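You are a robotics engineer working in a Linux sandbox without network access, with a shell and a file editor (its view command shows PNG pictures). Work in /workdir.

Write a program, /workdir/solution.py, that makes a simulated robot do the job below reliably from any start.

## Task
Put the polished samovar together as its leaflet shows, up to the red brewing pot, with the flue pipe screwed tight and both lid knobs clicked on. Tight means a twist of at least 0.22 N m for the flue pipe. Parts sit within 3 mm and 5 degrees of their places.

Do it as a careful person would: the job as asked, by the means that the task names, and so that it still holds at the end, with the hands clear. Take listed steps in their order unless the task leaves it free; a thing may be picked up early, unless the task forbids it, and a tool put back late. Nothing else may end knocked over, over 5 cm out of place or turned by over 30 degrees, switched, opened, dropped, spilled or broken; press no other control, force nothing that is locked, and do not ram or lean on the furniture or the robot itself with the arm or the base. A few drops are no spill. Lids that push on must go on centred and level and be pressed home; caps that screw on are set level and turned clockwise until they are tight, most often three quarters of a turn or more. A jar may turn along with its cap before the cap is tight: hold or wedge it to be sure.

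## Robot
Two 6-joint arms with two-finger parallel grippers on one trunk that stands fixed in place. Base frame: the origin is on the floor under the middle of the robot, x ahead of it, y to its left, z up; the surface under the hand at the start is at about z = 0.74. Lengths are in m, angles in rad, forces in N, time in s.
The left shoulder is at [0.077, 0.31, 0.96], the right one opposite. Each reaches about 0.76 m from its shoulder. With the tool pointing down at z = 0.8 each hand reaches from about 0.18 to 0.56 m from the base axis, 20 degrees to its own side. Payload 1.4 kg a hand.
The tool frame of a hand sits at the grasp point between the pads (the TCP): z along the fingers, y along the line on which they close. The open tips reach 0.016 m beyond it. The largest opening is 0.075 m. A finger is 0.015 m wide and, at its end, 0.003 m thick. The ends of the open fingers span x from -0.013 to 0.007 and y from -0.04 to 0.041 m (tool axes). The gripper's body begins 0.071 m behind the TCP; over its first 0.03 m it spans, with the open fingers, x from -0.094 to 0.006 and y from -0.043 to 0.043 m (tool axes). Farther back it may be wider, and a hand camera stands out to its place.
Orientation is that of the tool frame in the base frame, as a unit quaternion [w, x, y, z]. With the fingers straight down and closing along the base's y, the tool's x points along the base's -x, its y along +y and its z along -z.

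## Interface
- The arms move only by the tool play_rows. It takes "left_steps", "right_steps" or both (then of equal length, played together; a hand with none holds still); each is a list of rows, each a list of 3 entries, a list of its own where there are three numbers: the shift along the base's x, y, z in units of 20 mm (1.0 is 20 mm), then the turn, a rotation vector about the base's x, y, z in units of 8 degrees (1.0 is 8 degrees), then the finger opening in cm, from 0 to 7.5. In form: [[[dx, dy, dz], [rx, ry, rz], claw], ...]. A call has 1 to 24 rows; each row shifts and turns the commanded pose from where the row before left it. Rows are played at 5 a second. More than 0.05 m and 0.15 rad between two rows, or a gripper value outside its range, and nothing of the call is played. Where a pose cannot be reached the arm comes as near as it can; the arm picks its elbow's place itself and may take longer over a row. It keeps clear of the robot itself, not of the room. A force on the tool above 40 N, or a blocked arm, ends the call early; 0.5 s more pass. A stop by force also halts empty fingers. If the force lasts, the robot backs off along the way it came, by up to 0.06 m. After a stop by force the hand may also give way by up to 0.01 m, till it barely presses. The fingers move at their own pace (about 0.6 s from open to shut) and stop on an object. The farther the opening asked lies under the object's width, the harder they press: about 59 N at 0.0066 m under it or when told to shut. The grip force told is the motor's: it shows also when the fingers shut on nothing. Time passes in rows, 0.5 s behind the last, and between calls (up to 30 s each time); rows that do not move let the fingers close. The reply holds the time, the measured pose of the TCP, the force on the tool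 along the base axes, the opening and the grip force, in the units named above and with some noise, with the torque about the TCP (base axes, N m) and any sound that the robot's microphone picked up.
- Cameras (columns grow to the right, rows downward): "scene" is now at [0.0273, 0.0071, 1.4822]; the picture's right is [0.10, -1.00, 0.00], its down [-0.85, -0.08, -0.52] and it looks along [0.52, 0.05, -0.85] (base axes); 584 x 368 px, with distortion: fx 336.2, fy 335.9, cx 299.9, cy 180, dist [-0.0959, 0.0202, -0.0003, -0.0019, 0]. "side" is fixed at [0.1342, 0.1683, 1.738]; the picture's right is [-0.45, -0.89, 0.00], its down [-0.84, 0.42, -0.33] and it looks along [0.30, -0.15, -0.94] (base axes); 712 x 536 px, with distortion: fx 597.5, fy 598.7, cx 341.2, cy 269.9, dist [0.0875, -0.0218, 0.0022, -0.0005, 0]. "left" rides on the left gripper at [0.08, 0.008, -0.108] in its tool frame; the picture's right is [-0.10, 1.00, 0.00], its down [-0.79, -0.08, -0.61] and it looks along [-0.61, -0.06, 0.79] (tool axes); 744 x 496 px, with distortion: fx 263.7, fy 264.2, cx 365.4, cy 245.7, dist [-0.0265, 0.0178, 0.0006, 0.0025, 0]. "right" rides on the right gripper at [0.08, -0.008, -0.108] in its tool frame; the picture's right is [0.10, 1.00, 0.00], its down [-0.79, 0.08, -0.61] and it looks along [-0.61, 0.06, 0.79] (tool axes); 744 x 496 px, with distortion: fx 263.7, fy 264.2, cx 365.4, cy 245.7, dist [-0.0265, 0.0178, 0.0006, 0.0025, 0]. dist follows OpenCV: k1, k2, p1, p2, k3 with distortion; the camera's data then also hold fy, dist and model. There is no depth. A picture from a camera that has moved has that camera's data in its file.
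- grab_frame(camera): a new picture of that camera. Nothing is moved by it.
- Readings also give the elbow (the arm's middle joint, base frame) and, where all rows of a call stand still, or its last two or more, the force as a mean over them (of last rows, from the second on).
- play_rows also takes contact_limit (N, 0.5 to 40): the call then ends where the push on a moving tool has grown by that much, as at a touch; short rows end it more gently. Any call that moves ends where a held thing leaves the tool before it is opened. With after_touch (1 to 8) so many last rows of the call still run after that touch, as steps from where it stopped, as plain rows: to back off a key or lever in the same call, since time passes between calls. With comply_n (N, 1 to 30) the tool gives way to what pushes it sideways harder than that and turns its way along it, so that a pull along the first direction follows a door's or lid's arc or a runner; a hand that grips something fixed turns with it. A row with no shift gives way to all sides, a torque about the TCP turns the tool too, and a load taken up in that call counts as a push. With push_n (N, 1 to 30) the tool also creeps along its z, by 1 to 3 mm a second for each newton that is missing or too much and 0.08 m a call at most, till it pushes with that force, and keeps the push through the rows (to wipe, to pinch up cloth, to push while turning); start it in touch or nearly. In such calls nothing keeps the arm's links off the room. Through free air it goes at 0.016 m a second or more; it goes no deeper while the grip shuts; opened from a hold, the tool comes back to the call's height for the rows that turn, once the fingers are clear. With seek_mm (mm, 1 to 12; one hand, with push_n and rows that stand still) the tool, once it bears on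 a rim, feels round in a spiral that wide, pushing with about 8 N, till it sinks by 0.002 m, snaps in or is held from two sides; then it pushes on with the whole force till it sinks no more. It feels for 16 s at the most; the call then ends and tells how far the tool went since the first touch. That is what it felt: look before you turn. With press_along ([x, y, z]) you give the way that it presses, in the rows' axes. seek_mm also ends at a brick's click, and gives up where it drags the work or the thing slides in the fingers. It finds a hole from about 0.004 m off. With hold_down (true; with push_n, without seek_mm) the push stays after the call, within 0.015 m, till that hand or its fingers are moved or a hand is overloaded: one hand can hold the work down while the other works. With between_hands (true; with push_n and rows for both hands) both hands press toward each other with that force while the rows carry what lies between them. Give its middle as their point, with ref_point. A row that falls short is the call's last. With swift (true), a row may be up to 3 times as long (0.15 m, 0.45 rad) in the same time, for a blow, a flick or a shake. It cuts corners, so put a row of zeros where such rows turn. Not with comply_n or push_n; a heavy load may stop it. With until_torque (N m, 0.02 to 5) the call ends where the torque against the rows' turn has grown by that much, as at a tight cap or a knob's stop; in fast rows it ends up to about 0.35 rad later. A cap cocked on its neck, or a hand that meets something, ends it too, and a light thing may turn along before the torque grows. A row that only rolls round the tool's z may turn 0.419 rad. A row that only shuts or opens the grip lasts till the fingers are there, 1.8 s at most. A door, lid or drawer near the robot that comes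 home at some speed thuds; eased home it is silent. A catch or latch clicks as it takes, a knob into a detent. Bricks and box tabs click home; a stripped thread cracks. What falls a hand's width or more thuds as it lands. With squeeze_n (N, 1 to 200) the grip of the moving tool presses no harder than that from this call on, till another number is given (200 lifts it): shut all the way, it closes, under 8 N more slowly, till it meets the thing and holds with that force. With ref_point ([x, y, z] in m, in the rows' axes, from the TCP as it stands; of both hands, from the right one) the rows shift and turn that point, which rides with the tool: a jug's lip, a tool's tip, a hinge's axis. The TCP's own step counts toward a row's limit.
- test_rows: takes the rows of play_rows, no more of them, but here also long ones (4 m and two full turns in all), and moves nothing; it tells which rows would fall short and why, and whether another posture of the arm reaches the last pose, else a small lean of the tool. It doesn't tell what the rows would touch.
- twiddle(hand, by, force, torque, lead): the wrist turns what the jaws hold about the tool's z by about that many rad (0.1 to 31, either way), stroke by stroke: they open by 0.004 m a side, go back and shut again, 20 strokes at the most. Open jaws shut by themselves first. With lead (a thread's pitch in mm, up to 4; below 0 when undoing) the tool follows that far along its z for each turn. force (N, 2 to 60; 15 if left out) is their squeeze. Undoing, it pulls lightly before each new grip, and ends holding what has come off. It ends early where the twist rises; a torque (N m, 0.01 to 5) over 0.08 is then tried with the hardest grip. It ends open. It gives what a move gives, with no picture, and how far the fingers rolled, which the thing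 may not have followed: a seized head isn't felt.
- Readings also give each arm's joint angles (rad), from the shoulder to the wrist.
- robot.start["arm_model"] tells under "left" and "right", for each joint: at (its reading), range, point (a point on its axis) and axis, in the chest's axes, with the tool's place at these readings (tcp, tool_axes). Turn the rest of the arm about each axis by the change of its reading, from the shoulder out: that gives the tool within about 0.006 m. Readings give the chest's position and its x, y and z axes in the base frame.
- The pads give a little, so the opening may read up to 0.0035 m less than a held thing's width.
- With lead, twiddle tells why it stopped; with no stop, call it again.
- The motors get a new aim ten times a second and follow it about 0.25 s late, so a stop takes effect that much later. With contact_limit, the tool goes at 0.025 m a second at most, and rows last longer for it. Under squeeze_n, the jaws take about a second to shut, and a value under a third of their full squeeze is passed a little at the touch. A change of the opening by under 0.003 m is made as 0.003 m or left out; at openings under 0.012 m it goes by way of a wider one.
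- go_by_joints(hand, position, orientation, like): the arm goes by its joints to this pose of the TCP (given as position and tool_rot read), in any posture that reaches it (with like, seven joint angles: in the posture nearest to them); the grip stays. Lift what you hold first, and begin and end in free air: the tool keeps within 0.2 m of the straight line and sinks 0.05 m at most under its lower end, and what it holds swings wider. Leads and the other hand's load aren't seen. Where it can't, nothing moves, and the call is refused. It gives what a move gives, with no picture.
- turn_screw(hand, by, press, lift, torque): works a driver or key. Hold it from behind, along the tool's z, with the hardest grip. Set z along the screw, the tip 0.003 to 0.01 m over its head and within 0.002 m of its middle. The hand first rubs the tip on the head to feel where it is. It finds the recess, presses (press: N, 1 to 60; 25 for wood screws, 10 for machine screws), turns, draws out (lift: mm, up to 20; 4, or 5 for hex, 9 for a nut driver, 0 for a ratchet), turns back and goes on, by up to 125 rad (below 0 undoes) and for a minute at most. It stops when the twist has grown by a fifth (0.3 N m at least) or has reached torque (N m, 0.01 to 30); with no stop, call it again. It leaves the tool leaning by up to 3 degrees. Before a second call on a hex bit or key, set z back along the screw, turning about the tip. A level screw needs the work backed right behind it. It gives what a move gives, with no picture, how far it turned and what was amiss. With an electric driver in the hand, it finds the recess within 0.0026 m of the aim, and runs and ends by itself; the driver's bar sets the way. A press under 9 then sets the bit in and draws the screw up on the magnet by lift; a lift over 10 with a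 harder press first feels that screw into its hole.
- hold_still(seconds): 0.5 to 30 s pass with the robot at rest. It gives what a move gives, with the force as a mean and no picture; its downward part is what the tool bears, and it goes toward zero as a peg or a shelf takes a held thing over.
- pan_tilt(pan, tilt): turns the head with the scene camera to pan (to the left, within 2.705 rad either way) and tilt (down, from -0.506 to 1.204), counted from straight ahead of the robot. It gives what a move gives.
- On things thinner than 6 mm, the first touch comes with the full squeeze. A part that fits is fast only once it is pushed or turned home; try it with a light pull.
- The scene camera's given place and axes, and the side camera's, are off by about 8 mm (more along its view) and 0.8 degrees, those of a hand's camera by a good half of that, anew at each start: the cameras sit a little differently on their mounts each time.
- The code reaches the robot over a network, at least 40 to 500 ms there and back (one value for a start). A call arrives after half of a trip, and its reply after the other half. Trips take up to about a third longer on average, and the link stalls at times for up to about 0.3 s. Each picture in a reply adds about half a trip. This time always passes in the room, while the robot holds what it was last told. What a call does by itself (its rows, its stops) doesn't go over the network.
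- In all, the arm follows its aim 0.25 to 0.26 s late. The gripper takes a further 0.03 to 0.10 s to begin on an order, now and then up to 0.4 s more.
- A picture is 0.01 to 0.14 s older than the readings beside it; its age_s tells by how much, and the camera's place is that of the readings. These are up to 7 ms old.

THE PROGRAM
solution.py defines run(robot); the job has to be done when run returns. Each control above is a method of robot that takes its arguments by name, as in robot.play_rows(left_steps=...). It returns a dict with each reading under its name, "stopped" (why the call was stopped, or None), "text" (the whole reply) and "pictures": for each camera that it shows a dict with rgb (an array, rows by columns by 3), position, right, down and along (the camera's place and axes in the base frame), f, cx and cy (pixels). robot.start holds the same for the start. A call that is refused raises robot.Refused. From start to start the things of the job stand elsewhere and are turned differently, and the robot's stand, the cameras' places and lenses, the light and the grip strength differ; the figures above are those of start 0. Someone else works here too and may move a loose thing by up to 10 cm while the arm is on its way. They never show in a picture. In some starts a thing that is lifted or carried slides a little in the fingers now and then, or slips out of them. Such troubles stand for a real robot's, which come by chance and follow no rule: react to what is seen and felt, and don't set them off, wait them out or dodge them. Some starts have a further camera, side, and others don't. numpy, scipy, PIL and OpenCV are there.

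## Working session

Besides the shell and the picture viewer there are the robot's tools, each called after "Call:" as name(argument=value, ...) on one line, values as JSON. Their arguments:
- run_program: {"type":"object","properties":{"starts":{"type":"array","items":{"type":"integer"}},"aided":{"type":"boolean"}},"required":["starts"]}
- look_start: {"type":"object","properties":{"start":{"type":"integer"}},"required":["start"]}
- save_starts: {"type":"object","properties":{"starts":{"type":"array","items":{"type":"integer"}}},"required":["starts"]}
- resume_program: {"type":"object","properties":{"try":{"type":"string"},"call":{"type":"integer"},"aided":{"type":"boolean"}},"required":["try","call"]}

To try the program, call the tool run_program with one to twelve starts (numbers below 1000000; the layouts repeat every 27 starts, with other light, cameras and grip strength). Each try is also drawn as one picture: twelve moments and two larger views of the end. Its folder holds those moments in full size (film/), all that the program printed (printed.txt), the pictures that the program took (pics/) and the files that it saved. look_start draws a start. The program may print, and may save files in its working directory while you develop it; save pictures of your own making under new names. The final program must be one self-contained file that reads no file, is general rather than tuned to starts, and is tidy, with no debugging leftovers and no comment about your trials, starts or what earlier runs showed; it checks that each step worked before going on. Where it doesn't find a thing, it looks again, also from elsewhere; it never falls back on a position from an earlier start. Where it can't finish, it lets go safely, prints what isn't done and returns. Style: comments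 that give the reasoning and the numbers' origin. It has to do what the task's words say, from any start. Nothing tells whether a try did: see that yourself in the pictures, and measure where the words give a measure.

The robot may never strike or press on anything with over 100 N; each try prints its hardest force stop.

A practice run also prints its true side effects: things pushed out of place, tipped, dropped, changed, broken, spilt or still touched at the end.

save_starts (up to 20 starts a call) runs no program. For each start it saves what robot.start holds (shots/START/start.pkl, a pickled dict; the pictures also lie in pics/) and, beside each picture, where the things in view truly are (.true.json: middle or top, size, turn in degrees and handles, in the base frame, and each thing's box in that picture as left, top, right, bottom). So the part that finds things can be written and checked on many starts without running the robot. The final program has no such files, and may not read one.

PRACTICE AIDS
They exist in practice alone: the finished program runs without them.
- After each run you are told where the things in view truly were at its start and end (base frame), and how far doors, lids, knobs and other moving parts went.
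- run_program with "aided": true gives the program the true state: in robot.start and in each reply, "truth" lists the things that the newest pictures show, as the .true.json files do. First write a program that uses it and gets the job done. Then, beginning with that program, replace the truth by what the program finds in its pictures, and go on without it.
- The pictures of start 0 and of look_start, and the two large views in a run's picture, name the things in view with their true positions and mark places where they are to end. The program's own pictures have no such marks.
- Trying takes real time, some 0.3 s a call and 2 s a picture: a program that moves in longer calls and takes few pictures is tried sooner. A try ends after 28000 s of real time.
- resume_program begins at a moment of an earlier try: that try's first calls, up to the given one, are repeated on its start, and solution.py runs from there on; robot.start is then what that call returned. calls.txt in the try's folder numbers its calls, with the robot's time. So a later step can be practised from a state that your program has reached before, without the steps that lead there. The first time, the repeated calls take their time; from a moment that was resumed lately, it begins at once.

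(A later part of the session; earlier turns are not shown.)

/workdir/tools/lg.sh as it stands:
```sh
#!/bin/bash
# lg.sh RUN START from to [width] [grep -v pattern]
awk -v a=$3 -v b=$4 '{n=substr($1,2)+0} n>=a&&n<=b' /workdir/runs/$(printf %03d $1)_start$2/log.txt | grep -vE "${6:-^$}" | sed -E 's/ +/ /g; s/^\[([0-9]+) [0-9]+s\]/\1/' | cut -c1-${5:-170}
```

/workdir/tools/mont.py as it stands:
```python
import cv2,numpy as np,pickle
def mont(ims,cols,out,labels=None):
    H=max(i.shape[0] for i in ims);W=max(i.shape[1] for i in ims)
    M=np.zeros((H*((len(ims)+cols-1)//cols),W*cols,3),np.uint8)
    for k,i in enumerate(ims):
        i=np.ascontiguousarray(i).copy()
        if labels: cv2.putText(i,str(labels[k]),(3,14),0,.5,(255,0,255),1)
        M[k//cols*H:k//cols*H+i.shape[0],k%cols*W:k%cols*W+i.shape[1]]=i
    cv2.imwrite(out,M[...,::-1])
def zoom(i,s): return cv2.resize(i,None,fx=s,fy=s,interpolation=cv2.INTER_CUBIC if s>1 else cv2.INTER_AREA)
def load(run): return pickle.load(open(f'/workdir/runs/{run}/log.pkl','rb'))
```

```bash
cd /workdir && cat src/f_world.py; for s in 0 2 4 5 6 7 8 10 11 12 13 14; do echo -n "$s:$(grep -c HOLD runs/021_start$s/log.txt)/$(grep -c look runs/021_start$s/log.txt) "; done
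```

```text
# ----------------------------------------------------------------------------
# What is known of the scene. One Kalman filter holds the arms' and cameras'
# calibration together with the parts' poses, so that a hand's place relative to
# a part is known to a fraction of a millimetre though neither is in the room.
# ----------------------------------------------------------------------------

def spread(shift_mm, turn_deg):
    """Six standard deviations, from one or three of each kind."""
    return np.concatenate([np.broadcast_to(shift_mm, 3) * MM, np.broadcast_to(turn_deg, 3) * DEG])


class Body:
    """Something whose pose relative to a parent is estimated. Without a parent it is in the room."""

    def __init__(self, world, parent, local, doubt=None, shape=None):
        self.world, self.parent, self.local, self.shape = world, parent, local, shape
        self.slot = None if doubt is None else world.enrol(self, doubt)

    def pose(self):
        return self.parent.pose() @ self.local if self.parent else self.local

    def sensitivity(self):
        """How the pose changes with each number that the filter estimates."""
        out = (adjoint(inverse(self.local)) @ self.parent.sensitivity() if self.parent
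               else np.zeros((6, len(self.world.cov))))
        if self.slot:
            out[:, self.slot] += np.eye(6)
        return out

    def correct(self, step):
        self.local = nudged(self.local, step)

    def root(self):
        return self.parent.root() if self.parent else self

    def rides_on(self, other):
        return self is other or bool(self.parent and self.parent.rides_on(other))


class Linkage(Body):
    """An arm. Its true tool pose follows from the motors' readings and from `local`: the error of
    its base (6), the joints' offsets (6), their sag under gravity (3) and their present play (6)."""

    PLAY = np.array([0.07, 0.08, 0.08, 0.12, 0.12, 0.2]) * DEG
    BACKLASH = 0.15 * DEG  # of the first joint, either way; gravity takes up that of the others

    def __init__(self, world, side, start):
        doubt = np.concatenate([spread(12, 0.8), np.array([1, 1, 1, 3.5, 3, 3]) * DEG,
                                np.array([0.05, 0.12, 0.3]) * DEG, self.PLAY])
        super().__init__(world, None, np.zeros(21), doubt)
        self.side, self.load, self.q = side, 0.0, joints_read(side, start)
        self.fingers = {sign: Body(world, self, pose(), shape=FINGERS[sign]) for sign in FINGERS}
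        self.read(start)
        self.mount = inverse(forward(side, self.q)) @ Picture(start["pictures"][side]).told
        self.camera = Body(world, self, self.mount, spread((3, 3, 6), 0.45))
        self.q_seen = self.q

    def read(self, reply):
        w, x, y, z = reply[self.side + "_tool_rot"]
        self.reading = pose(Rotation.from_quat([x, y, z, w]).as_matrix(), reply[self.side + "_position"])
        self.read_pose(self.reading)
        self.width = reply[self.side + "_grip_width"]
        for sign, finger in self.fingers.items():
            finger.local = pose(at=sign * self.width / 2 * EY)

    def read_pose(self, T):
        q = joints_for(self.side, T)
        q[0] = np.clip(self.q[0], q[0] - self.BACKLASH, q[0] + self.BACKLASH)
        self.q = q
        self.torques = gravity_torques(chain(self.side, self.q), self.load)
        self.correct(0)

    def correct(self, step):
        self.local = self.local + step
        root = pose(at=shoulder(self.side))
        self.base = nudged(root, self.local[:6]) @ inverse(root)
        self.frames = self.frames_at(self.q, self.torques)

    def offsets(self, torques):
        return self.local[6:12] + self.local[15:] + np.r_[0, self.local[12:15], 0, 0] * torques

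    def frames_at(self, q, torques=None):
        offsets = self.offsets(self.torques if torques is None else torques)
        return [self.base @ T for T in chain(self.side, q + offsets)]

    def posture(self, T):
        """The readings at which the tool truly is at T."""
        return joints_for(self.side, inverse(self.base) @ T) - self.offsets(self.torques)

    def pose(self):
        return self.frames[-1]

    def sensitivity(self):
        out, joints = np.zeros((6, len(self.world.cov))), jacobian(self.frames)
        out[:, self.slot] = np.hstack([adjoint(inverse(self.pose()) @ self.base @ pose(at=shoulder(self.side))),
                                       joints, joints[:, 1:4] * self.torques[1:4], joints])
        return out

    def renew_play(self):
        """A joint that has moved since the last picture sits elsewhere in its play."""
        moved = np.abs(self.q - self.q_seen)
        kept = np.exp(-moved / 0.03 - moved.max() / 0.3)
        index = np.arange(self.slot.stop - 6, self.slot.stop)
        cov = self.world.cov
        cov[index] *= kept[:, None]
        cov[:, index] *= kept
        cov[index, index] += (1 - kept ** 2) * self.PLAY ** 2
        self.correct(np.r_[np.zeros(15), (kept - 1) * self.local[15:]])
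        self.q_seen = self.q

    def shapes(self, q=None, stalk=True):
        """All that the arm is made of, with poses: as it stands, or in the posture q."""
        frames = self.frames if q is None else self.frames_at(q)
        return ([(finger.shape, frames[-1] @ finger.local) for finger in self.fingers.values()]
                + [(PALM, frames[-1])] + [(CAMERA_STALK, frames[-1])] * stalk
                + [(shape, frames[j]) for j, shape in LIMB_SHAPES])


# A part that is where it is thought to be shows about 0.7 of its edges; up to 0.3 are matched by chance.
FITS, CHANCE = 0.45, 0.3
Trial = collections.namedtuple("Trial", "evidence quality pose state")


class World:
    def __init__(self):
        self.cov = np.zeros((0, 0))
        self.bodies, self.arms, self.things = [], [], []
        self.clutter = []  # clouds of points that stand for things outside the job
        self.heard = ""

    def enrol(self, body, doubt):
        known = len(self.cov)
        self.cov = np.pad(self.cov, (0, len(doubt)))
        self.cov[known:, known:] = np.diag(np.square(doubt))
        self.bodies.append(body)
        return slice(known, len(self.cov))

    def correct(self, step):
        for body in self.bodies:
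            body.correct(step[body.slot])

    def relation(self, base, body):
        """The pose of `body` in the frame of `base` (None: the room), and its sensitivity."""
        if base is None:
            return body.pose(), body.sensitivity()
        T = inverse(base.pose()) @ body.pose()
        return T, body.sensitivity() - adjoint(inverse(T)) @ base.sensitivity()

    def doubt(self, base, body):
        H = self.relation(base, body)[1]
        return np.sqrt(np.diag(H @ self.cov @ H.T))

    def attach(self, body, parent):
        """From now on `body` moves with `parent`; what is known of it is kept."""
        local, H = self.relation(parent, body)
        F = np.eye(len(self.cov))
        F[body.slot] = H
        self.cov = F @ self.cov @ F.T
        body.parent, body.local = parent, local

    def turn(self, body, by):
        """Takes `body` to lie another way round: changed by the pose `by`, in its own axes."""
        A = adjoint(inverse(by))
        self.cov[body.slot] = A @ self.cov[body.slot]
        self.cov[:, body.slot] = self.cov[:, body.slot] @ A.T
        body.local = body.local @ by

    def loosen(self, body, doubt, about=None):
        """Allows for `body` having moved by `doubt`, in the axes of the pose `about`."""
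        A = np.eye(6) if about is None else adjoint(inverse(body.pose()) @ about)
        self.cov[body.slot, body.slot] += A * np.square(doubt) @ A.T

    def reset(self, body, parent, local, doubt, about=None):
        """Forgets what was known of `body`."""
        body.parent, body.local = parent, local
        self.cov[body.slot], self.cov[:, body.slot] = 0, 0
        self.loosen(body, doubt, about)

    def insist(self, base, body, T, doubt, about):
        """Takes it as measured that `body` is at T, relative to `base`, within `doubt` in the axes of `about`."""
        A = adjoint(inverse(about) @ body.pose())
        H = A @ self.relation(base, body)[1]
        gain = np.linalg.solve(H @ self.cov @ H.T + np.diag(np.square(doubt)), H @ self.cov).T
        self.correct(gain @ A @ change_between(body.pose(), T))
        self.shrink(gain @ H @ self.cov)

    def shrink(self, by):
        self.cov = self.cov - (by + by.T) / 2

    def placed(self, camera, first=None):
        """Every shape that `camera` may see, with its pose."""
        bodies = [first] * bool(first) + [thing for thing in self.things if thing.found and thing is not first]
        return ([(body.shape, body.pose()) for body in bodies] + [(TRUNK, pose())]
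                + [item for arm in self.arms for item in arm.shapes(stalk=camera is not arm.camera)])

    def outline(self, picture, body):
        return Outline(picture, picture.camera.pose(), self.placed(picture.camera, body))

    def state(self):
        return self.cov.copy(), [(body.parent, body.local) for body in self.bodies]

    def restore(self, state):
        self.cov = state[0].copy()
        for body, (parent, local) in zip(self.bodies, state[1]):
            body.parent, body.local = parent, local
        for arm in self.arms:
            arm.correct(0)

    def trials(self, pictures, body, guesses):
        """Fits `body` to some pictures once for each of `guesses`, and gives the outcomes, the best first.
        A guess changes what is assumed beforehand, and returns by how much better its fit has to be."""
        before, trials = self.state(), []
        for guess in guesses:
            handicap = guess()
            qualities, counts = np.array([self._fit(picture, body) for picture in pictures]).T
            if counts.any():
                quality = np.average(qualities, weights=np.sqrt(counts))
                trials.append(Trial((quality - handicap - CHANCE) * counts.sum(), quality, body.pose(), self.state()))
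            self.restore(before)
        return sorted(trials, key=lambda trial: -trial.evidence)

    def sight(self, pictures, body, guesses=(lambda: 0,)):
        """Corrects the estimate by the best of the trials, if that fits. Gives its quality,
        or None if too little of the body is in view to tell."""
        for best in self.trials(pictures, body, guesses):
            if best.quality > FITS:
                self.restore(best.state)
            return best.quality

    def _fit(self, picture, body):
        """The quality of the fit to one picture, and how much it counts."""
        camera, outline = picture.camera, self.outline(picture, body)
        if len(outline.pixels) < 12:
            return 0, 0
        seen_as, H = self.relation(camera, body)
        prior, total = H @ self.cov @ H.T + 1e-12 * np.eye(6), np.zeros(len(self.cov))

        # Far from its expected place, a body is first looked for as a whole.
        middle = outline.local.mean(0)
        moves = [picture.project(apply(nudged(seen_as, 1e-5 * e), middle)) for e in np.eye(7, 6)]
        A = (np.array(moves[:6]) - moves[6]).T / 1e-5
        left = prior
        if np.trace(A @ prior @ A.T) > 2 ** 2:
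            weight = np.linalg.inv(A @ prior @ A.T + 0.3 * np.eye(2))
            total = self.cov @ H.T @ A.T @ weight @ outline.best_shift(picture, A @ prior @ A.T)
            left = prior - prior @ A.T @ weight @ A @ prior
            self.correct(total)
            outline = None
        J = (outline or self.outline(picture, body)).jacobian
        blur = np.clip(1.5 * np.sqrt(np.sum(J @ left * J) / max(len(J), 1)), 1.4, 5)

        while blur > 0.5:
            outline = outline or self.outline(picture, body)
            if len(outline.pixels) < 12:
                return 0, 0
            # Three more unknowns take up what all edges share: a shift and a swelling, in pixels.
            J = np.column_stack([outline.jacobian, outline.normals, outline.outward])
            H = self.relation(camera, body)[1]
            stiff = np.diag(np.r_[np.zeros(6), 1 / 0.15 ** 2, 1 / 0.15 ** 2, 1 / 0.2 ** 2])
            stiff[:6, :6] = np.linalg.inv(H @ self.cov @ H.T + 1e-12 * np.eye(6))
            offsets, weights = outline.candidates(picture, 2.5 * blur + 1.5)
            now = fit = np.r_[H @ total, 0, 0, 0]
            # Edges are good to about 0.45 px, the shapes to 0.2 mm, and errors are alike over some 12 px.
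            variance = (0.45 ** 2 + np.square(0.2 * MM * length(J[:, :3]))) * 12 / outline.spacing
            for tolerance in np.repeat([blur, max(0.7 * blur, 0.6)], 4):
                found, sure = matched(offsets, weights, J @ (fit - now), tolerance)
                w = sure * np.where(outline.signed, 1, 0.4) / variance
                information = stiff + J.T * w @ J
                fit = np.linalg.solve(information, J.T @ (w * (found + J @ now)))
            gain = self.cov @ H.T @ stiff[:6, :6]
            self.correct(gain @ fit[:6] - total)
            total = gain @ fit[:6]
            telling = np.where(outline.signed, 1, 0.25)
            blur, outline = blur / 2, None
        odd = fit[:6] @ stiff[:6, :6] @ fit[:6]
        learnt = np.linalg.inv(stiff[:6, :6]) - np.linalg.inv(information)[:6, :6]
        self.shrink(gain @ learnt @ gain.T)
        return np.average(sure, weights=telling) * ramp(odd, 90, 40), telling.sum()


0:0/97 2:0/126 4:1/131 5:0/138 6:0/137 7:0/148 8:0/116 10:0/109 11:0/142 12:0/134 13:0/25 14:0/135 
```

```bash
cd /workdir && ls runs | tail -30 | tr '\n' ' '; ls -la runs/021_start13 | head -20
```

```text
015_start8 015_start9 016_start0 016_start1 016_start2 016_start4 016_start5 016_start6 017_start1 017_start10 017_start13 017_start4 017_start6 017_start9 018_start4 019_start4 020_start1 020_start4 021_start0 021_start10 021_start11 021_start12 021_start13 021_start14 021_start2 021_start4 021_start5 021_start6 021_start7 021_start8 total 2504
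drwxr-xr-x  4 agent agent    4096 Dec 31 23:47 .
drwxr-xr-x 68 agent agent    4096 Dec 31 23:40 ..
-rw-r--r--  1 agent agent    3565 Jan  1  1970 calls.txt
drwxr-xr-x  2 agent agent    4096 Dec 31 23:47 film
-rw-r--r--  1 agent agent 1494859 Jan  1  1970 film.png
-rw-r--r--  1 agent agent   13994 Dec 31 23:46 log.txt
drwxr-xr-x  2 agent agent    4096 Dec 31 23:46 pics
-rw-r--r--  1 agent agent     444 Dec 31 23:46 printed.txt
-rw-r--r--  1 agent agent  188766 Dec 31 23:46 snaps.pkl
-rw-r--r--  1 agent agent  126618 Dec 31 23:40 solution.py
-rw-r--r--  1 agent agent  191037 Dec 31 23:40 state_0foot.pkl
-rw-r--r--  1 agent agent  512018 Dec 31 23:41 state_0surveyed.pkl
```

```bash
cd /workdir && sed -i 's/printf %03d \$1/printf %03d $((10#$1))/' tools/lg.sh && bash tools/lg.sh 21 13 50 100 200
```

```text
50 glide l err [-1.3 0.1 -0.9] z 800.2 [-0.4, -0.4, -1.2] 
52 look lr urn70 ring0 foot77 foot78 ring0 urn65 | knob q80 d0.6,0.1 [387.9 331.8 739.9] t0.0 true [374. 331.] [740. 759.] t0 y-151.0
52 MOVE foot left cost 0.2 tilt 12 w 9 from [467.9 41.4] to [362.3 40. 740. ]
52 way r 1 [-1.3 -0.1 1.8 1.2 -0. -0. ]
54 way l 2 [-0.6 0.8 1.1 1. -0. -0.1]
56 look l foot78 pipe64 lid72
57 glide l err [ 0.8 -2.2 1.3] z 835.8 [0.4, -0.8, 1.3] L
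58 glide l err [ 0.2 -0.4 -0.5] z 833.9 [4.9, -5.0, 0.7] L
59 look l pipe61 lid75 | foot q77 d0.1,0.0 [467.9 41.4 740.1] t0.2 true [455. 41.] [740. 812.] t0 y-31.0
60 glide l err [-0.5 0.3 1.3] z 807.8 [0.6, -1.0, 1.7] L
65 opening 0.0 width 9.4 53.0
66 glide l err [-2.6 1.8 -8.3] z 771.8 [4.1, -1.6, -12.4] 
67 look l pipe60 lid73 | foot q75 d0.4,0.1 [466. 42.9 771.9] t0.6 true [453. 42.] [771. 845.] t1 y-31.0
67 way l 1 [-0.7 0.5 1.7 0.7 -0. -0.1]
68 VIEW foot right d 0.33 el 36 apart [68] cpu 0.2
68 way r 1 [ 0.4 0. 2.2 0.7 -0. 0.6]
71 look lr lid73 pipe68 lid77 hold75 | foot q72 d0.7,1.2 [366.6 35.3 763.9] t0.5 true [353. 34.] [763. 836.] t0 y-42.0
72 glide l err [ 13.4 -13.5 12.6] z 757.6 [-0.6, -0.6, -0.9] L
73 glide l err [ 14.5 -13.6 11.9] z 756.9 [0.2, -0.1, -1.5] L
74 glide l err [ 14.5 -13.9 11.5] z 756.5 [3.0, -3.7, -0.9] L
75 glide l err [ 15. -14.1 10.8] z 755.8 [0.6, -0.2, 1.4] L
76 glide l err [ 14.7 -13.4 10.5] z 755.5 [0.8, -0.7, 1.7] L
77 glide l err [ 15.1 -13.9 10.6] z 755.6 [3.4, -4.6, 3.1] L
78 glide l err [ 13.7 -12.9 10.1] z 755.1 [-1.3, -1.5, 1.3] L
79 glide l err [ 14.7 -13.5 10.3] z 755.3 [2.4, -3.1, 2.1] L
79 PRINT Trying again: the left hand does not get to its place
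81 glide l err [-5.3 5.1 -3.3] z 811.9 [0.2, -0.1, -11.9] 
81 MOVE foot left cost 0.1 tilt 12 w 9 from [370.5 32.9] to [362.3 40. 740. ]
81 way r 1 [-1.3 -0.1 1.8 1.2 -0. -0. ]
82 way l 1 [-0.8 0.6 1.7 0.8 0.2 1. ]
83 VIEW foot right d 0.33 el 36 apart [91] cpu 0.2
83 way r 1 [ 0.4 0. 2.2 0.7 -0. 0.6]
86 look lr lid71 hold75 lid78 hold76 | foot q74 d18.6,18.0 [355.6 59.1 756.5] t18.3 true [341. 47.] [735. 846.] t18 y-103.0
87 glide l err [-15.4 -2.2 11. ] z 756.0 [-0.1, -0.7, -3.0] L
88 glide l err [-15. -4. 7.] z 752.0 [-8.0, 3.0, 1.1] L
89 glide l err [-16. -6. 6.2] z 751.2 [-0.5, -0.6, 6.3] L
90 glide l err [-16. -6. 6.2] z 751.2 [-1.3, -1.2, 4.3] L
91 glide l err [-16. -6.1 6. ] z 751.0 [-2.3, -0.8, 4.9] L
92 glide l err [-16. -6.1 5.7] z 750.7 [-1.2, -1.9, 5.2] L
93 glide l err [-15.6 -5.9 5.7] z 750.7 [-1.1, -1.4, 5.8] L
94 glide l err [-15.6 -5.9 5.7] z 750.7 [-1.1, -2.0, 5.5] L
94 PRINT Trying again: the left hand does not get to its place
96 glide l err [-5.5 6.2 -5.6] z 805.1 [0.1, -0.3, -10.5] 
96 MOVE foot left cost 0.5 tilt 30 w 9 from [347. 40.1] to [362.3 40. 740. ]
96 way r 1 [-1.3 -0.1 1.8 1.2 -0. -0. ]
97 way l 2 [-0.9 0.5 1.9 0.6 -0.5 -1.2]
99 VIEW foot right d 0.33 el 36 apart [72] cpu 0.1
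99 way r 1 [ 0.5 0.7 1.3 0.9 0.1 -0.6]
```

```bash
cd /workdir && bash tools/lg.sh 21 0 495 540 260 'glide|way'
```

```text
497 bear 3 z 892.9 [1.5, 1.9, 3.0]
500 opening 58.0 width 57.7 0.1
503 look rl urn68 hand79 urn72 foot77 | pipe q68 d0.0,0.0 [340.3 28.9 798. ] t0.2 true [349. 41.] [798. 934.] t0 y88.0 | lid q70 d0.4,0.8 [340.4 29.6 893.1] t0.1 true [349. 41.] [893. 919.] t0 y-38.0
503 SITS lid [ 0.3 -0.3 0.1 0.1 0.1 0.3]
503 SITS lid [ 0.3 -0.3 0.1 0.1 0.1 0.3]
503 === STATE 8knob cpu 40
503 MOVE knob left cost 0.9 tilt 12 w 18 from [469.3 193.5] to [306.1 57.1 906. ]
507 look l urn20 crow82 foot74 knob80 knob82 | urn q40 d0.0,0.0 [338.9 30.1 786.9] t0.1 true [330. 19.] [787. 899.] t0 y-38.0
507 PRINT Trying again: something has been moved
511 look s hold76 pot74 crow72 cap83 knob83 knob82 | FIND foot NO
511 VIEW lid right d 0.21 el 50 apart [] cpu 0.0
513 look r hold72 crow33 knob19 knob80 | crown q32 d0.0,0.0 [333.3 180. 740.2] t0.1 true [341. 191.] [740. 769.] t0 y119.0 | knob q26 d0.0,0.0 [468.9 193.5 739.7] t0.1 true [476. 206.] [740. 759.] t0 y-122.0 | FIND foot NO | FIND knob NO
513 VIEW lid left d 0.32 el 50 apart [59] cpu 0.0
516 look l crow79 hold82 pot24 knob81 cap1 | pot q24 d0.0,0.0 [ 337.7 -209.6 739.8] t0.1 true [ 349. -198.] [740. 798.] t0 y-78.0 | cap q1 d0.0,0.0 [ 431.9 -237.2 739.9] t0.1 true [ 443. -225.] [740. 769.] t0 y-106.0 | FIND foot NO | FIND cap NO | FIND knob [4
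516 VIEW lid left d 0.21 el 50 apart [70, 73] cpu 0.0
518 look l hold74 pot73 crow78 | FIND foot NO | FIND cap [ 432.1 -237.7 754.5]
518 VIEW lid right d 0.39 el 36 apart [88, 70] cpu 0.0
522 look r pot66 hold78 cap69 crow53 knob12 knob39 | knob q12 d0.0,0.0 [469. 193.6 740. ] t0.0 true [476. 206.] [740. 759.] t0 y-122.0 | knob q39 d0.0,0.0 [595. 156. 739.7] t0.0 true [603. 169.] [740. 759.] t0 y15.0 | FIND foot NO | FIND knob NO
522 VIEW lid right d 0.39 el 50 apart [71, 47] cpu 0.0
524 look r pot73 hold73 cap81 crow7 | crown q17 d0.0,0.0 [333.4 179.8 740.1] t0.1 true [341. 191.] [740. 769.] t0 y119.0 | FIND foot NO | FIND crown NO | FIND knob NO
524 VIEW lid left d 0.32 el 50 apart [69, 80] cpu 0.0
528 look l hold74 pot66 cap69 | FIND foot NO | FIND crown NO | FIND knob NO
528 VIEW lid left d 0.39 el 50 apart [101, 79] cpu 0.0
530 look l hold60 pot36 cap17 knob84 | pot q38 d0.0,0.0 [ 338. -210. 739.8] t0.0 true [ 349. -198.] [740. 798.] t0 y-78.0 | cap q26 d0.0,0.0 [ 432.3 -237.7 740.3] t0.0 true [ 443. -225.] [740. 769.] t0 y-106.0 | FIND foot NO | FIND crown [333.5 179.4 754.5] | 
530 VIEW lid right d 0.39 el 36 apart [35, 80] cpu 0.1
533 look r hold76 knob82 knob81 | FIND foot NO | FIND cap NO
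533 VIEW lid left d 0.39 el 50 apart [56, 102] cpu 0.0
536 look l crow78 pot23 | pot q23 d0.0,0.0 [ 338. -210. 739.8] t0.0 true [ 349. -198.] [740. 798.] t0 y-78.0 | FIND foot NO | FIND cap NO
536 VIEW lid left d 0.32 el 50 apart [68, 32] cpu 0.1
538 look l hold77 knob80 knob81 | FIND foot NO | FIND cap NO
538 PRINT Giving up: the lid cannot be found. Not fitted: the brewing pot, the crown, the brewing pot lid, the lid knob, the lid knob.
```

```bash
cd /workdir && export OMP_NUM_THREADS=1 && cat tools/snap.py && python tools/snap.py "21.0:507:urn" 700 60
```

```text
"""Offline access to a dev run's looks."""
import sys,os,glob,json,pickle,time
os.environ['OMP_NUM_THREADS']=os.environ['OPENBLAS_NUM_THREADS']='1'
sys.path.insert(0,'/workdir/tools')
from mont import *
for f in sorted(glob.glob('/workdir/src/*.py')): exec(compile(open(f).read(),f,'exec'))
np.set_printoptions(precision=1,suppress=True,linewidth=170)
SH={k:globals()[k.upper()].shape for k in 'foot ring urn pipe lid knob crown pot cap key handle holder leaflet'.split()}
def rundir(r):
    r=str(r).split('.');return glob.glob(f'/workdir/runs/{int(r[0]):03d}_start'+(r[1] if r[1:] else '*'))[0]
def picdata(f):
    d=json.load(open(f[:-3]+'json'));d['rgb']=cv2.imread(f)[...,::-1].copy();return d
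def snaps(r):
    d=rundir(r);S=[];f=open(d+'/snaps.pkl','rb')
    while True:
        try: x=pickle.load(f);S+=x if isinstance(x,list) else [x]
        except EOFError: break
    P=sorted((f for f in glob.glob(d+'/pics/*.png') if '/000_' not in f),key=lambda f:int(f.split('/')[-1].split('_')[0]))
    for i,s in enumerate(S): s['file']=P[s.get('pic',i+1)-1];s['run']=r
    return {s['call']:s for s in S}
def placed_of(F):
    pl=[(SH[t[0]],t[1]) for t in F['things']]
    if F.get('tool') is not None: pl+=[(FINGERS[s],F['tool']@pose(at=s*F['width']/2*EY)) for s in(-1,1)]+[(PALM,F['tool'])]
    return pl
def outlines(F,pic,far=.5,fingers=False):
    pl=placed_of(F);O=[]
    for k in range(len(F['things'])+2*fingers):
        if length(apply(pl[k][1],pl[k][0].centre)-F['cam'][:3,3])>far: continue
        o=Outline(pic,F['cam'],[pl[k]]+pl[:k]+pl[k+1:]);o.k=k;o.name=F['things'][k][0] if k<len(F['things']) else 'f'
        if len(o.pixels)>10: O.append(o)
    return O
def overlay(F,kind=None,S=400,pad=14,dots=True):
    data=picdata(F['file']);pic=Picture(data);O=outlines(F,pic,1.5,F.get('tool') is not None);sg=-1 if F.get('tool') is not None else 1
    if kind:
        t=min((t for t in F['things'] if t[0]==kind),key=lambda t:length(t[1][:3,3]-(F['cam'] if sg>0 else F['tool'])[:3,3]))
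        px=pic.project(apply(inverse(F['cam'])@t[1],SH[kind].skin));lo=px.min(0)-pad;hi=px.max(0)+pad
    else: lo,hi=np.zeros(2),pic.size
    s=S/(hi-lo).max()*sg;c=(lo+hi)/2;H=S if kind else S*2//3
    M=np.array([[s,0,S/2-s*c[0]],[0,s,H/2-s*c[1]]]);im=cv2.warpAffine(data['rgb'],M,(S,H),flags=cv2.INTER_CUBIC)
    for o in O*dots:
        for p,g in zip(o.pixels,o.signed): cv2.circle(im,tuple(np.round((M[:,:2]@p+M[:,2])*16).astype(int)),12,(0,255,255) if g else (255,0,255),-1,cv2.LINE_AA,4)
    return im
if __name__=='__main__':
    # snap.py "RUN.START:call:kind ..." [size] [pad] [dots]
    sel=[x.split(':') for x in sys.argv[1].split()];a=[int(x) for x in sys.argv[2:]];size=a[0] if a else 400
    mont([overlay(snaps(r)[int(c)],k,size,*a[1:]) for r,c,k in sel],min(len(sel),1600//size),'/workdir/tmp/a.png',sys.argv[1].split())Traceback (most recent call last):
  File "/workdir/tools/snap.py", line 46, in <module>
    mont([overlay(snaps(r)[int(c)],k,size,*a[1:]) for r,c,k in sel],min(len(sel),1600//size),'/workdir/tmp/a.png',sys.argv[1].split())
          ~~~~~~~^^^^^^^^^^^^^^^^^^^^^^^^^^^^^^^^
  File "/workdir/tools/snap.py", line 35, in overlay
    t=min((t for t in F['things'] if t[0]==kind),key=lambda t:length(t[1][:3,3]-(F['cam'] if sg>0 else F['tool'])[:3,3]))
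ValueError: min() iterable argument is empty
```

```bash
cd /workdir && bash tools/lg.sh 21 10 200 300 240 'glide|way|opening|bear' | head -70; echo ......; bash tools/lg.sh 21 10 525 580 240 'way'
```

```text
204 look l knob83 | urn q70 d2.4,3.4 [441.7 428.1 779.2] t1.1 true [441. 467.] [776. 893.] t1 y162.0
205 STOPPED stopped in row 14 (left hand): the held thing left the tool; the commanded pose is now the measured one
205 TEXT stopped in row 14 (left hand): the held thing left the tool; the commanded pose is now the measured one
206 PRINT Trying again: stopped in row 14 (left hand): the held thing left the tool; the commanded pose is now the measured one
214 look s foot79 hold75 pot72 lid74 pipe64 key66 crow64 ring65 cap32 hand50 hand55 knob82 knob82 | cap q39 d0.0,0.0 [390.2 276. 740.1] t0.0 true [377. 257.] [740. 769.] t0 y-93.0 | FIND urn [422.8 306.8 796. ]
214 VIEW urn left d 0.24 el 50 apart [] cpu 0.0
216 look l pipe74 foot80 | urn q69 d0.6,0.4 [423.1 306.6 740.4] t0.1 true [436. 339.] [740. 852.] t0 y137.0 | TURN urn lead 50.9 yaw 137
216 VIEW urn left d 0.29 el 50 apart [79] cpu 0.1
218 look l lid79 hold75 | urn q75 d0.8,0.1 [423.1 306. 740.2] t0.1 true [436. 339.] [740. 852.] t0 y137.0
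218 MOVE urn left cost 0.4 tilt 15 w 5 from [423.2 306. ] to [343.5 30.2 787.1]
220 look l urn70 pipe78 cap18 | cap q18 d0.0,0.0 [390. 275.9 740.1] t0.0 true [377. 257.] [740. 769.] t0 y-93.0
220 PRINT Trying again: something has been moved
224 look s urn67 foot79 hold75 pot72 lid73 pipe64 key67 crow64 ring65 hand50 hand55 knob82 knob81 | FIND cap [383. 245.7 754.5]
224 VIEW cap left d 0.20 el 50 apart [] cpu 0.0
226 look l urn63 foot76 | cap q74 d0.9,0.6 [383.6 245.8 740.7] t0.6 true [377. 257.] [740. 769.] t0 y-93.0
226 VIEW cap left d 0.20 el 66 apart [62] cpu 0.1
228 look l urn63 foot70 | cap q76 d0.1,0.4 [383.7 245.8 740.7] t0.3 true [377. 257.] [740. 769.] t0 y-93.0
228 MOVE urn left cost 0.6 tilt 0 w 5 from [423.1 305.8] to [343.5 30.1 787.1]
231 look l urn75 pipe83 cap70
234 look l pipe83 cap70 | urn q73 d0.1,0.0 [423.5 305.7 740.2] t0.2 true [436. 339.] [740. 852.] t0 y137.0
241 look l pipe82 cap58 | urn q52 d7.1,10.7 [423. 312. 776.9] t1.5 true [440. 342.] [773. 890.] t1 y127.0
243 VIEW urn right d 0.42 el 36 apart [73] cpu 0.5
246 look lr hold76 pot77 pot68 hold68 | foot q76 d0.1,0.0 [343.6 29.9 740.1] t0.1 true [339. 41.] [740. 812.] t0 y-99.0 | urn q68 d0.1,0.0 [343.9 24.4 822.9] t0.8 true [321. 14.] [821. 936.] t1 y-39.0
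250 look lr hold75 hand70 pot66 hold68 | foot q78 d0.0,0.0 [343.7 30. 740.1] t0.1 true [339. 41.] [740. 812.] t0 y-99.0 | urn q66 d0.0,0.0 [343.1 30. 810.1] t0.1 true [320. 19.] [809. 922.] t0 y-40.0
260 look lr hold76 pot70 pot66 hold68 | foot q73 d0.0,0.0 [343.7 30. 740.1] t0.1 true [339. 41.] [740. 812.] t0 y-99.0 | urn q69 d2.3,0.2 [343.7 29.7 787.6] t0.2 true [321. 19.] [787. 899.] t0 y-40.0
260 SITS urn [ 0.2 -0.2 0.5 -0.2 0.1 -0.1]
260 SITS urn [ 0.2 -0.2 0.5 -0.2 0.1 -0.1]
260 === STATE 3pipe cpu 32
260 MOVE pipe left cost 4.6 tilt 62 w 34 from [629.7 317. ] to [365.2 422.2 740. ]
264 look l pipe78
266 look l knob74 | pipe q79 d0.1,0.0 [622.5 385.1 756.8] t90.1 true [622. 330.] [740. 774.] t90 y-83.0
272 look l knob74 | pipe q79 d3.3,1.3 [617.2 385.2 790.5] t90.1 true [617. 331.] [769. 810.] t90 y7.0
273 STOPPED stopped in row 24 (left hand): the held thing left the tool; the commanded pose is now the measured one
273 TEXT stopped in row 24 (left hand): the held thing left the tool; the commanded pose is now the measured one
274 PRINT Trying again: stopped in row 24 (left hand): the held thing left the tool; the commanded pose is now the measured one
282 look s urn74 foot76 hold75 pot72 lid72 key66 crow64 cap77 hand53 hand57 knob82 knob49 | FIND pipe [341.8 491.6 757. ]
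282 VIEW pipe left d 0.22 el 50 apart [] cpu 0.0
284 look l knob65 | pipe q78 d1.5,0.8 [410.2 490.6 756.7] t90.8 true [334. 503.] [736. 778.] t90 y89.0 | TURN pipe lead 26.7 yaw -180
284 VIEW pipe left d 0.22 el 50 apart [79] cpu 0.0
286 look l knob81 | pipe q65 d0.8,0.2 [409.7 491.1 757.3] t90.6 true [334. 503.] [736. 778.] t90 y89.0
286 MOVE pipe left cost 1.6 tilt 62 w 34 from [341.7 490.8] to [385.2 352.2 740. ]
288 look l pipe79 knob65 cap67
290 look l knob66 cap66 | pipe q81 d0.2,0.0 [410.4 491.9 757. ] t90.2 true [334. 503.] [736. 778.] t90 y89.0
299 look l knob71 cap67 | pipe q82 d0.8,0.2 [411.5 492.6 796.3] t90.0 true [335. 504.] [775. 817.] t90 y90.0
......
525 look l hold74 key67 pot53 hand72
526 glide l err [-1.1 0.7 0.2] z 815.3 [-4.2, 4.4, 0.7] L
527 glide l err [-0.7 0.7 -1.8] z 813.3 [-7.7, 6.2, -0.6] L
528 look l lid84 hold77 | key q64 d0.1,0.1 [ 529.7 -161.3 740. ] t0.1 true [ 525. -148.] [740. 795.] t0 y-155.0
529 glide l err [ 3.1 -1.1 4.7] z 786.3 [-0.4, 0.5, 1.8] L
530 glide l err [ 1.9 -1.9 3.3] z 784.8 [4.8, -3.5, -1.2] L
531 glide l err [-0.9 1.4 -1.6] z 780.0 [-1.2, 2.1, 0.4] L
532 glide l err [ 2. -3.7 5.2] z 786.8 [-0.8, 2.3, 1.5] L
533 glide l err [ 1.4 -2.4 3.9] z 785.4 [2.5, -3.3, -0.5] L
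534 glide l err [-0.7 0.4 -1.4] z 780.1 [1.1, -1.0, 0.8] L
538 opening 21.4 width 29.4 51.5
539 glide l err [-1.6 1.8 -9.9] z 770.1 [1.5, -2.0, -3.4] 
540 look l lid79 hold76 | key q59 d0.9,1.4 [ 527.2 -159.2 768.8] t1.5 true [ 523. -148.] [768. 823.] t2 y-155.0
543 STOPPED stopped in row 14 (left hand): the held thing left the tool; the commanded pose is now the measured one
543 TEXT stopped in row 14 (left hand): the held thing left the tool; the commanded pose is now the measured one
544 PRINT Trying again: stopped in row 14 (left hand): the held thing left the tool; the commanded pose is now the measured one
550 opening 48.0 width 48.0 0.0
551 glide l err [ 0.3 0.3 -1.7] z 851.8 [1.4, 0.9, -1.9] 
553 look s urn71 pipe65 foot81 hold74 pot72 lid72 hand61 crow64 cap77 hand57 knob82 knob82 | FIND key NO
553 VIEW key left d 0.21 el 50 apart [] cpu 0.0
555 look l knob78 | FIND key NO
555 VIEW key left d 0.32 el 50 apart [78] cpu 0.0
557 look l urn79 foot69 cap66 knob76 pot58 ring65 | FIND key NO
557 VIEW key left d 0.26 el 50 apart [45, 64] cpu 0.0
559 look l knob79 | FIND key NO
559 VIEW key left d 0.32 el 50 apart [75, 61] cpu 0.0
561 look l cap80 lid60 hold73 knob78 knob81 | FIND key NO
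561 VIEW key right d 0.32 el 50 apart [110, 102] cpu 0.0
564 look r pot64 urn64 foot72 lid70 crow75 hand63 ring46 | FIND key NO
564 VIEW key right d 0.26 el 66 apart [87, 65] cpu 0.0
566 look r hold69 lid74 hand63 foot74 crow79 | FIND key NO
566 VIEW key left d 0.32 el 50 apart [101, 103] cpu 0.0
570 look l urn66 pipe72 foot70 cap77 lid63 hold75 ring72 crow78 knob81 hand62 | FIND key NO
570 VIEW key left d 0.26 el 66 apart [72, 72] cpu 0.0
572 look l hold75 lid77 foot75 ring76 hand67 crow78 | FIND key NO
572 VIEW key left d 0.32 el 50 apart [65, 87] cpu 0.0
574 look l foot71 knob80 hold74 cap69 lid57 knob81 hand63 | FIND key NO
574 VIEW key left d 0.26 el 36 apart [55, 56] cpu 0.0
576 look l | FIND key NO
576 PRINT Giving up: the tap key cannot be found. Not fitted: the lid, the brewing pot, the crown, the brewing pot lid, the tap key, the lid knob, the lid knob, the handle.
578 glide l err [-0.4 -1. -0.7] z 940.4 [0.6, -0.5, -2.7] 
580 END ring [0. 0. 0.] yaw 0 tilt 0
580 END urn [0.5 0.4 0. ] yaw 0 tilt 0
580 END pipe [0. 0. 0.] yaw 0 tilt 0
580 END key [-283.4 361.1 -94. ] yaw -32 tilt 100
580 END handle [-0.4 -0. 0. ] yaw 0 tilt 28
580 END handle [161.6 -0. 0. ] yaw 0 tilt 28
580 END lid [ 148.2 61.3 -153. ] yaw -45 tilt 0
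580 END knob [-101. 184.3 -167. ] yaw 0 tilt 0
580 END knob [ -13. 184.3 -167. ] yaw 0 tilt 0
580 END crown [ 105.8 -103.5 -179. ] yaw 0 tilt 0
580 END pot [ 198.4 -184.7 -201. ] yaw 45 tilt 0
580 END cap [-131.8 174.5 -252. ] yaw 0 tilt 0
580 END foot [0. 0. 0.] yaw 1 tilt 0
580 VERDICT CHECK key:468.6mm,-32d,t100 handle:161.6mm,0d,t28 lid:221.6mm,-45d,t0 knob:268.4mm,0d,t0 knob:249.0mm,0d,t0 crown:232.3mm,0d,t0 pot:337.4mm,45d,t0 cap:333. ['26:something has been moved', '206:stopped in row 14 (left hand): the 
```

```bash
cd /workdir && grep -H "STOPPED.*left the tool\|slipped out" runs/*/log.txt | cut -c1-120; for f in $(grep -l "left the tool" runs/*/log.txt); do grep -E "MOVE|STOPPED.*left the tool" $f | grep -B1 STOPPED | cut -c1-110; done; python tools/snap.py "21.0:507: 21.0:511:" 780 60
```

```text
runs/015_start1/log.txt:[584 785s] STOPPED stopped in row 5 (right hand): the held thing left the tool; the commanded po
runs/015_start10/log.txt:[189 272s] STOPPED stopped in row 6 (left hand): the held thing left the tool; the commanded po
runs/015_start13/log.txt:[425 568s] STOPPED stopped in row 2 (right hand): the held thing left the tool; the commanded p
runs/015_start8/log.txt:[53 90s] STOPPED stopped in row 6 (left hand): the held thing left the tool; the commanded pose 
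runs/017_start10/log.txt:[524 632s] STOPPED stopped in row 7 (left hand): the held thing left the tool; the commanded po
runs/021_start10/log.txt:[205 343s] STOPPED stopped in row 14 (left hand): the held thing left the tool; the commanded p
runs/021_start10/log.txt:[273 464s] STOPPED stopped in row 24 (left hand): the held thing left the tool; the commanded p
runs/021_start10/log.txt:[543 870s] STOPPED stopped in row 14 (left hand): the held thing left the tool; the commanded p
[568 765s] MOVE cap right cost 0.8 tilt 34 w 15 from [ 445. -341.] to [340.3  27.8 993. ]
[584 785s] STOPPED stopped in row 5 (right hand): the held thing left the tool; the commanded pose is now the 
[167 244s] MOVE pipe left cost 0.9 tilt 0 w 34 from [401.9 428.7] to [338.8  29.9 797.7]
[189 272s] STOPPED stopped in row 6 (left hand): the held thing left the tool; the commanded pose is now the m
[385 523s] MOVE key right cost 3.9 tilt 41 w 31 from [ 656.3 -108.7] to [291.7 -33.6 814.2]
[425 568s] STOPPED stopped in row 2 (right hand): the held thing left the tool; the commanded pose is now the 
[35 66s] MOVE ring left cost 0.5 tilt 12 w 54 from [321. 168.] to [341.1  29.6 769.6]
[53 90s] STOPPED stopped in row 6 (left hand): the held thing left the tool; the commanded pose is now the mea
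[510 604s] MOVE pipe left cost 0.8 tilt 0 w 34 from [356.7 445.5] to [345.   30.7 798.1]
[524 632s] STOPPED stopped in row 7 (left hand): the held thing left the tool; the commanded pose is now the m
[189 314s] MOVE urn left cost 0.5 tilt 15 w 5 from [442.6 425.8] to [343.6  30.4 787.1]
[205 343s] STOPPED stopped in row 14 (left hand): the held thing left the tool; the commanded pose is now the 
--
[260 435s] MOVE pipe left cost 4.6 tilt 62 w 34 from [629.7 317. ] to [365.2 422.2 740. ]
[273 464s] STOPPED stopped in row 24 (left hand): the held thing left the tool; the commanded pose is now the 
--
[521 825s] MOVE key left cost 5.1 tilt 52 w 31 from [ 529.1 -161.3] to [354.1 451.1 740. ]
[543 870s] STOPPED stopped in row 14 (left hand): the held thing left the tool; the commanded pose is now the 
```

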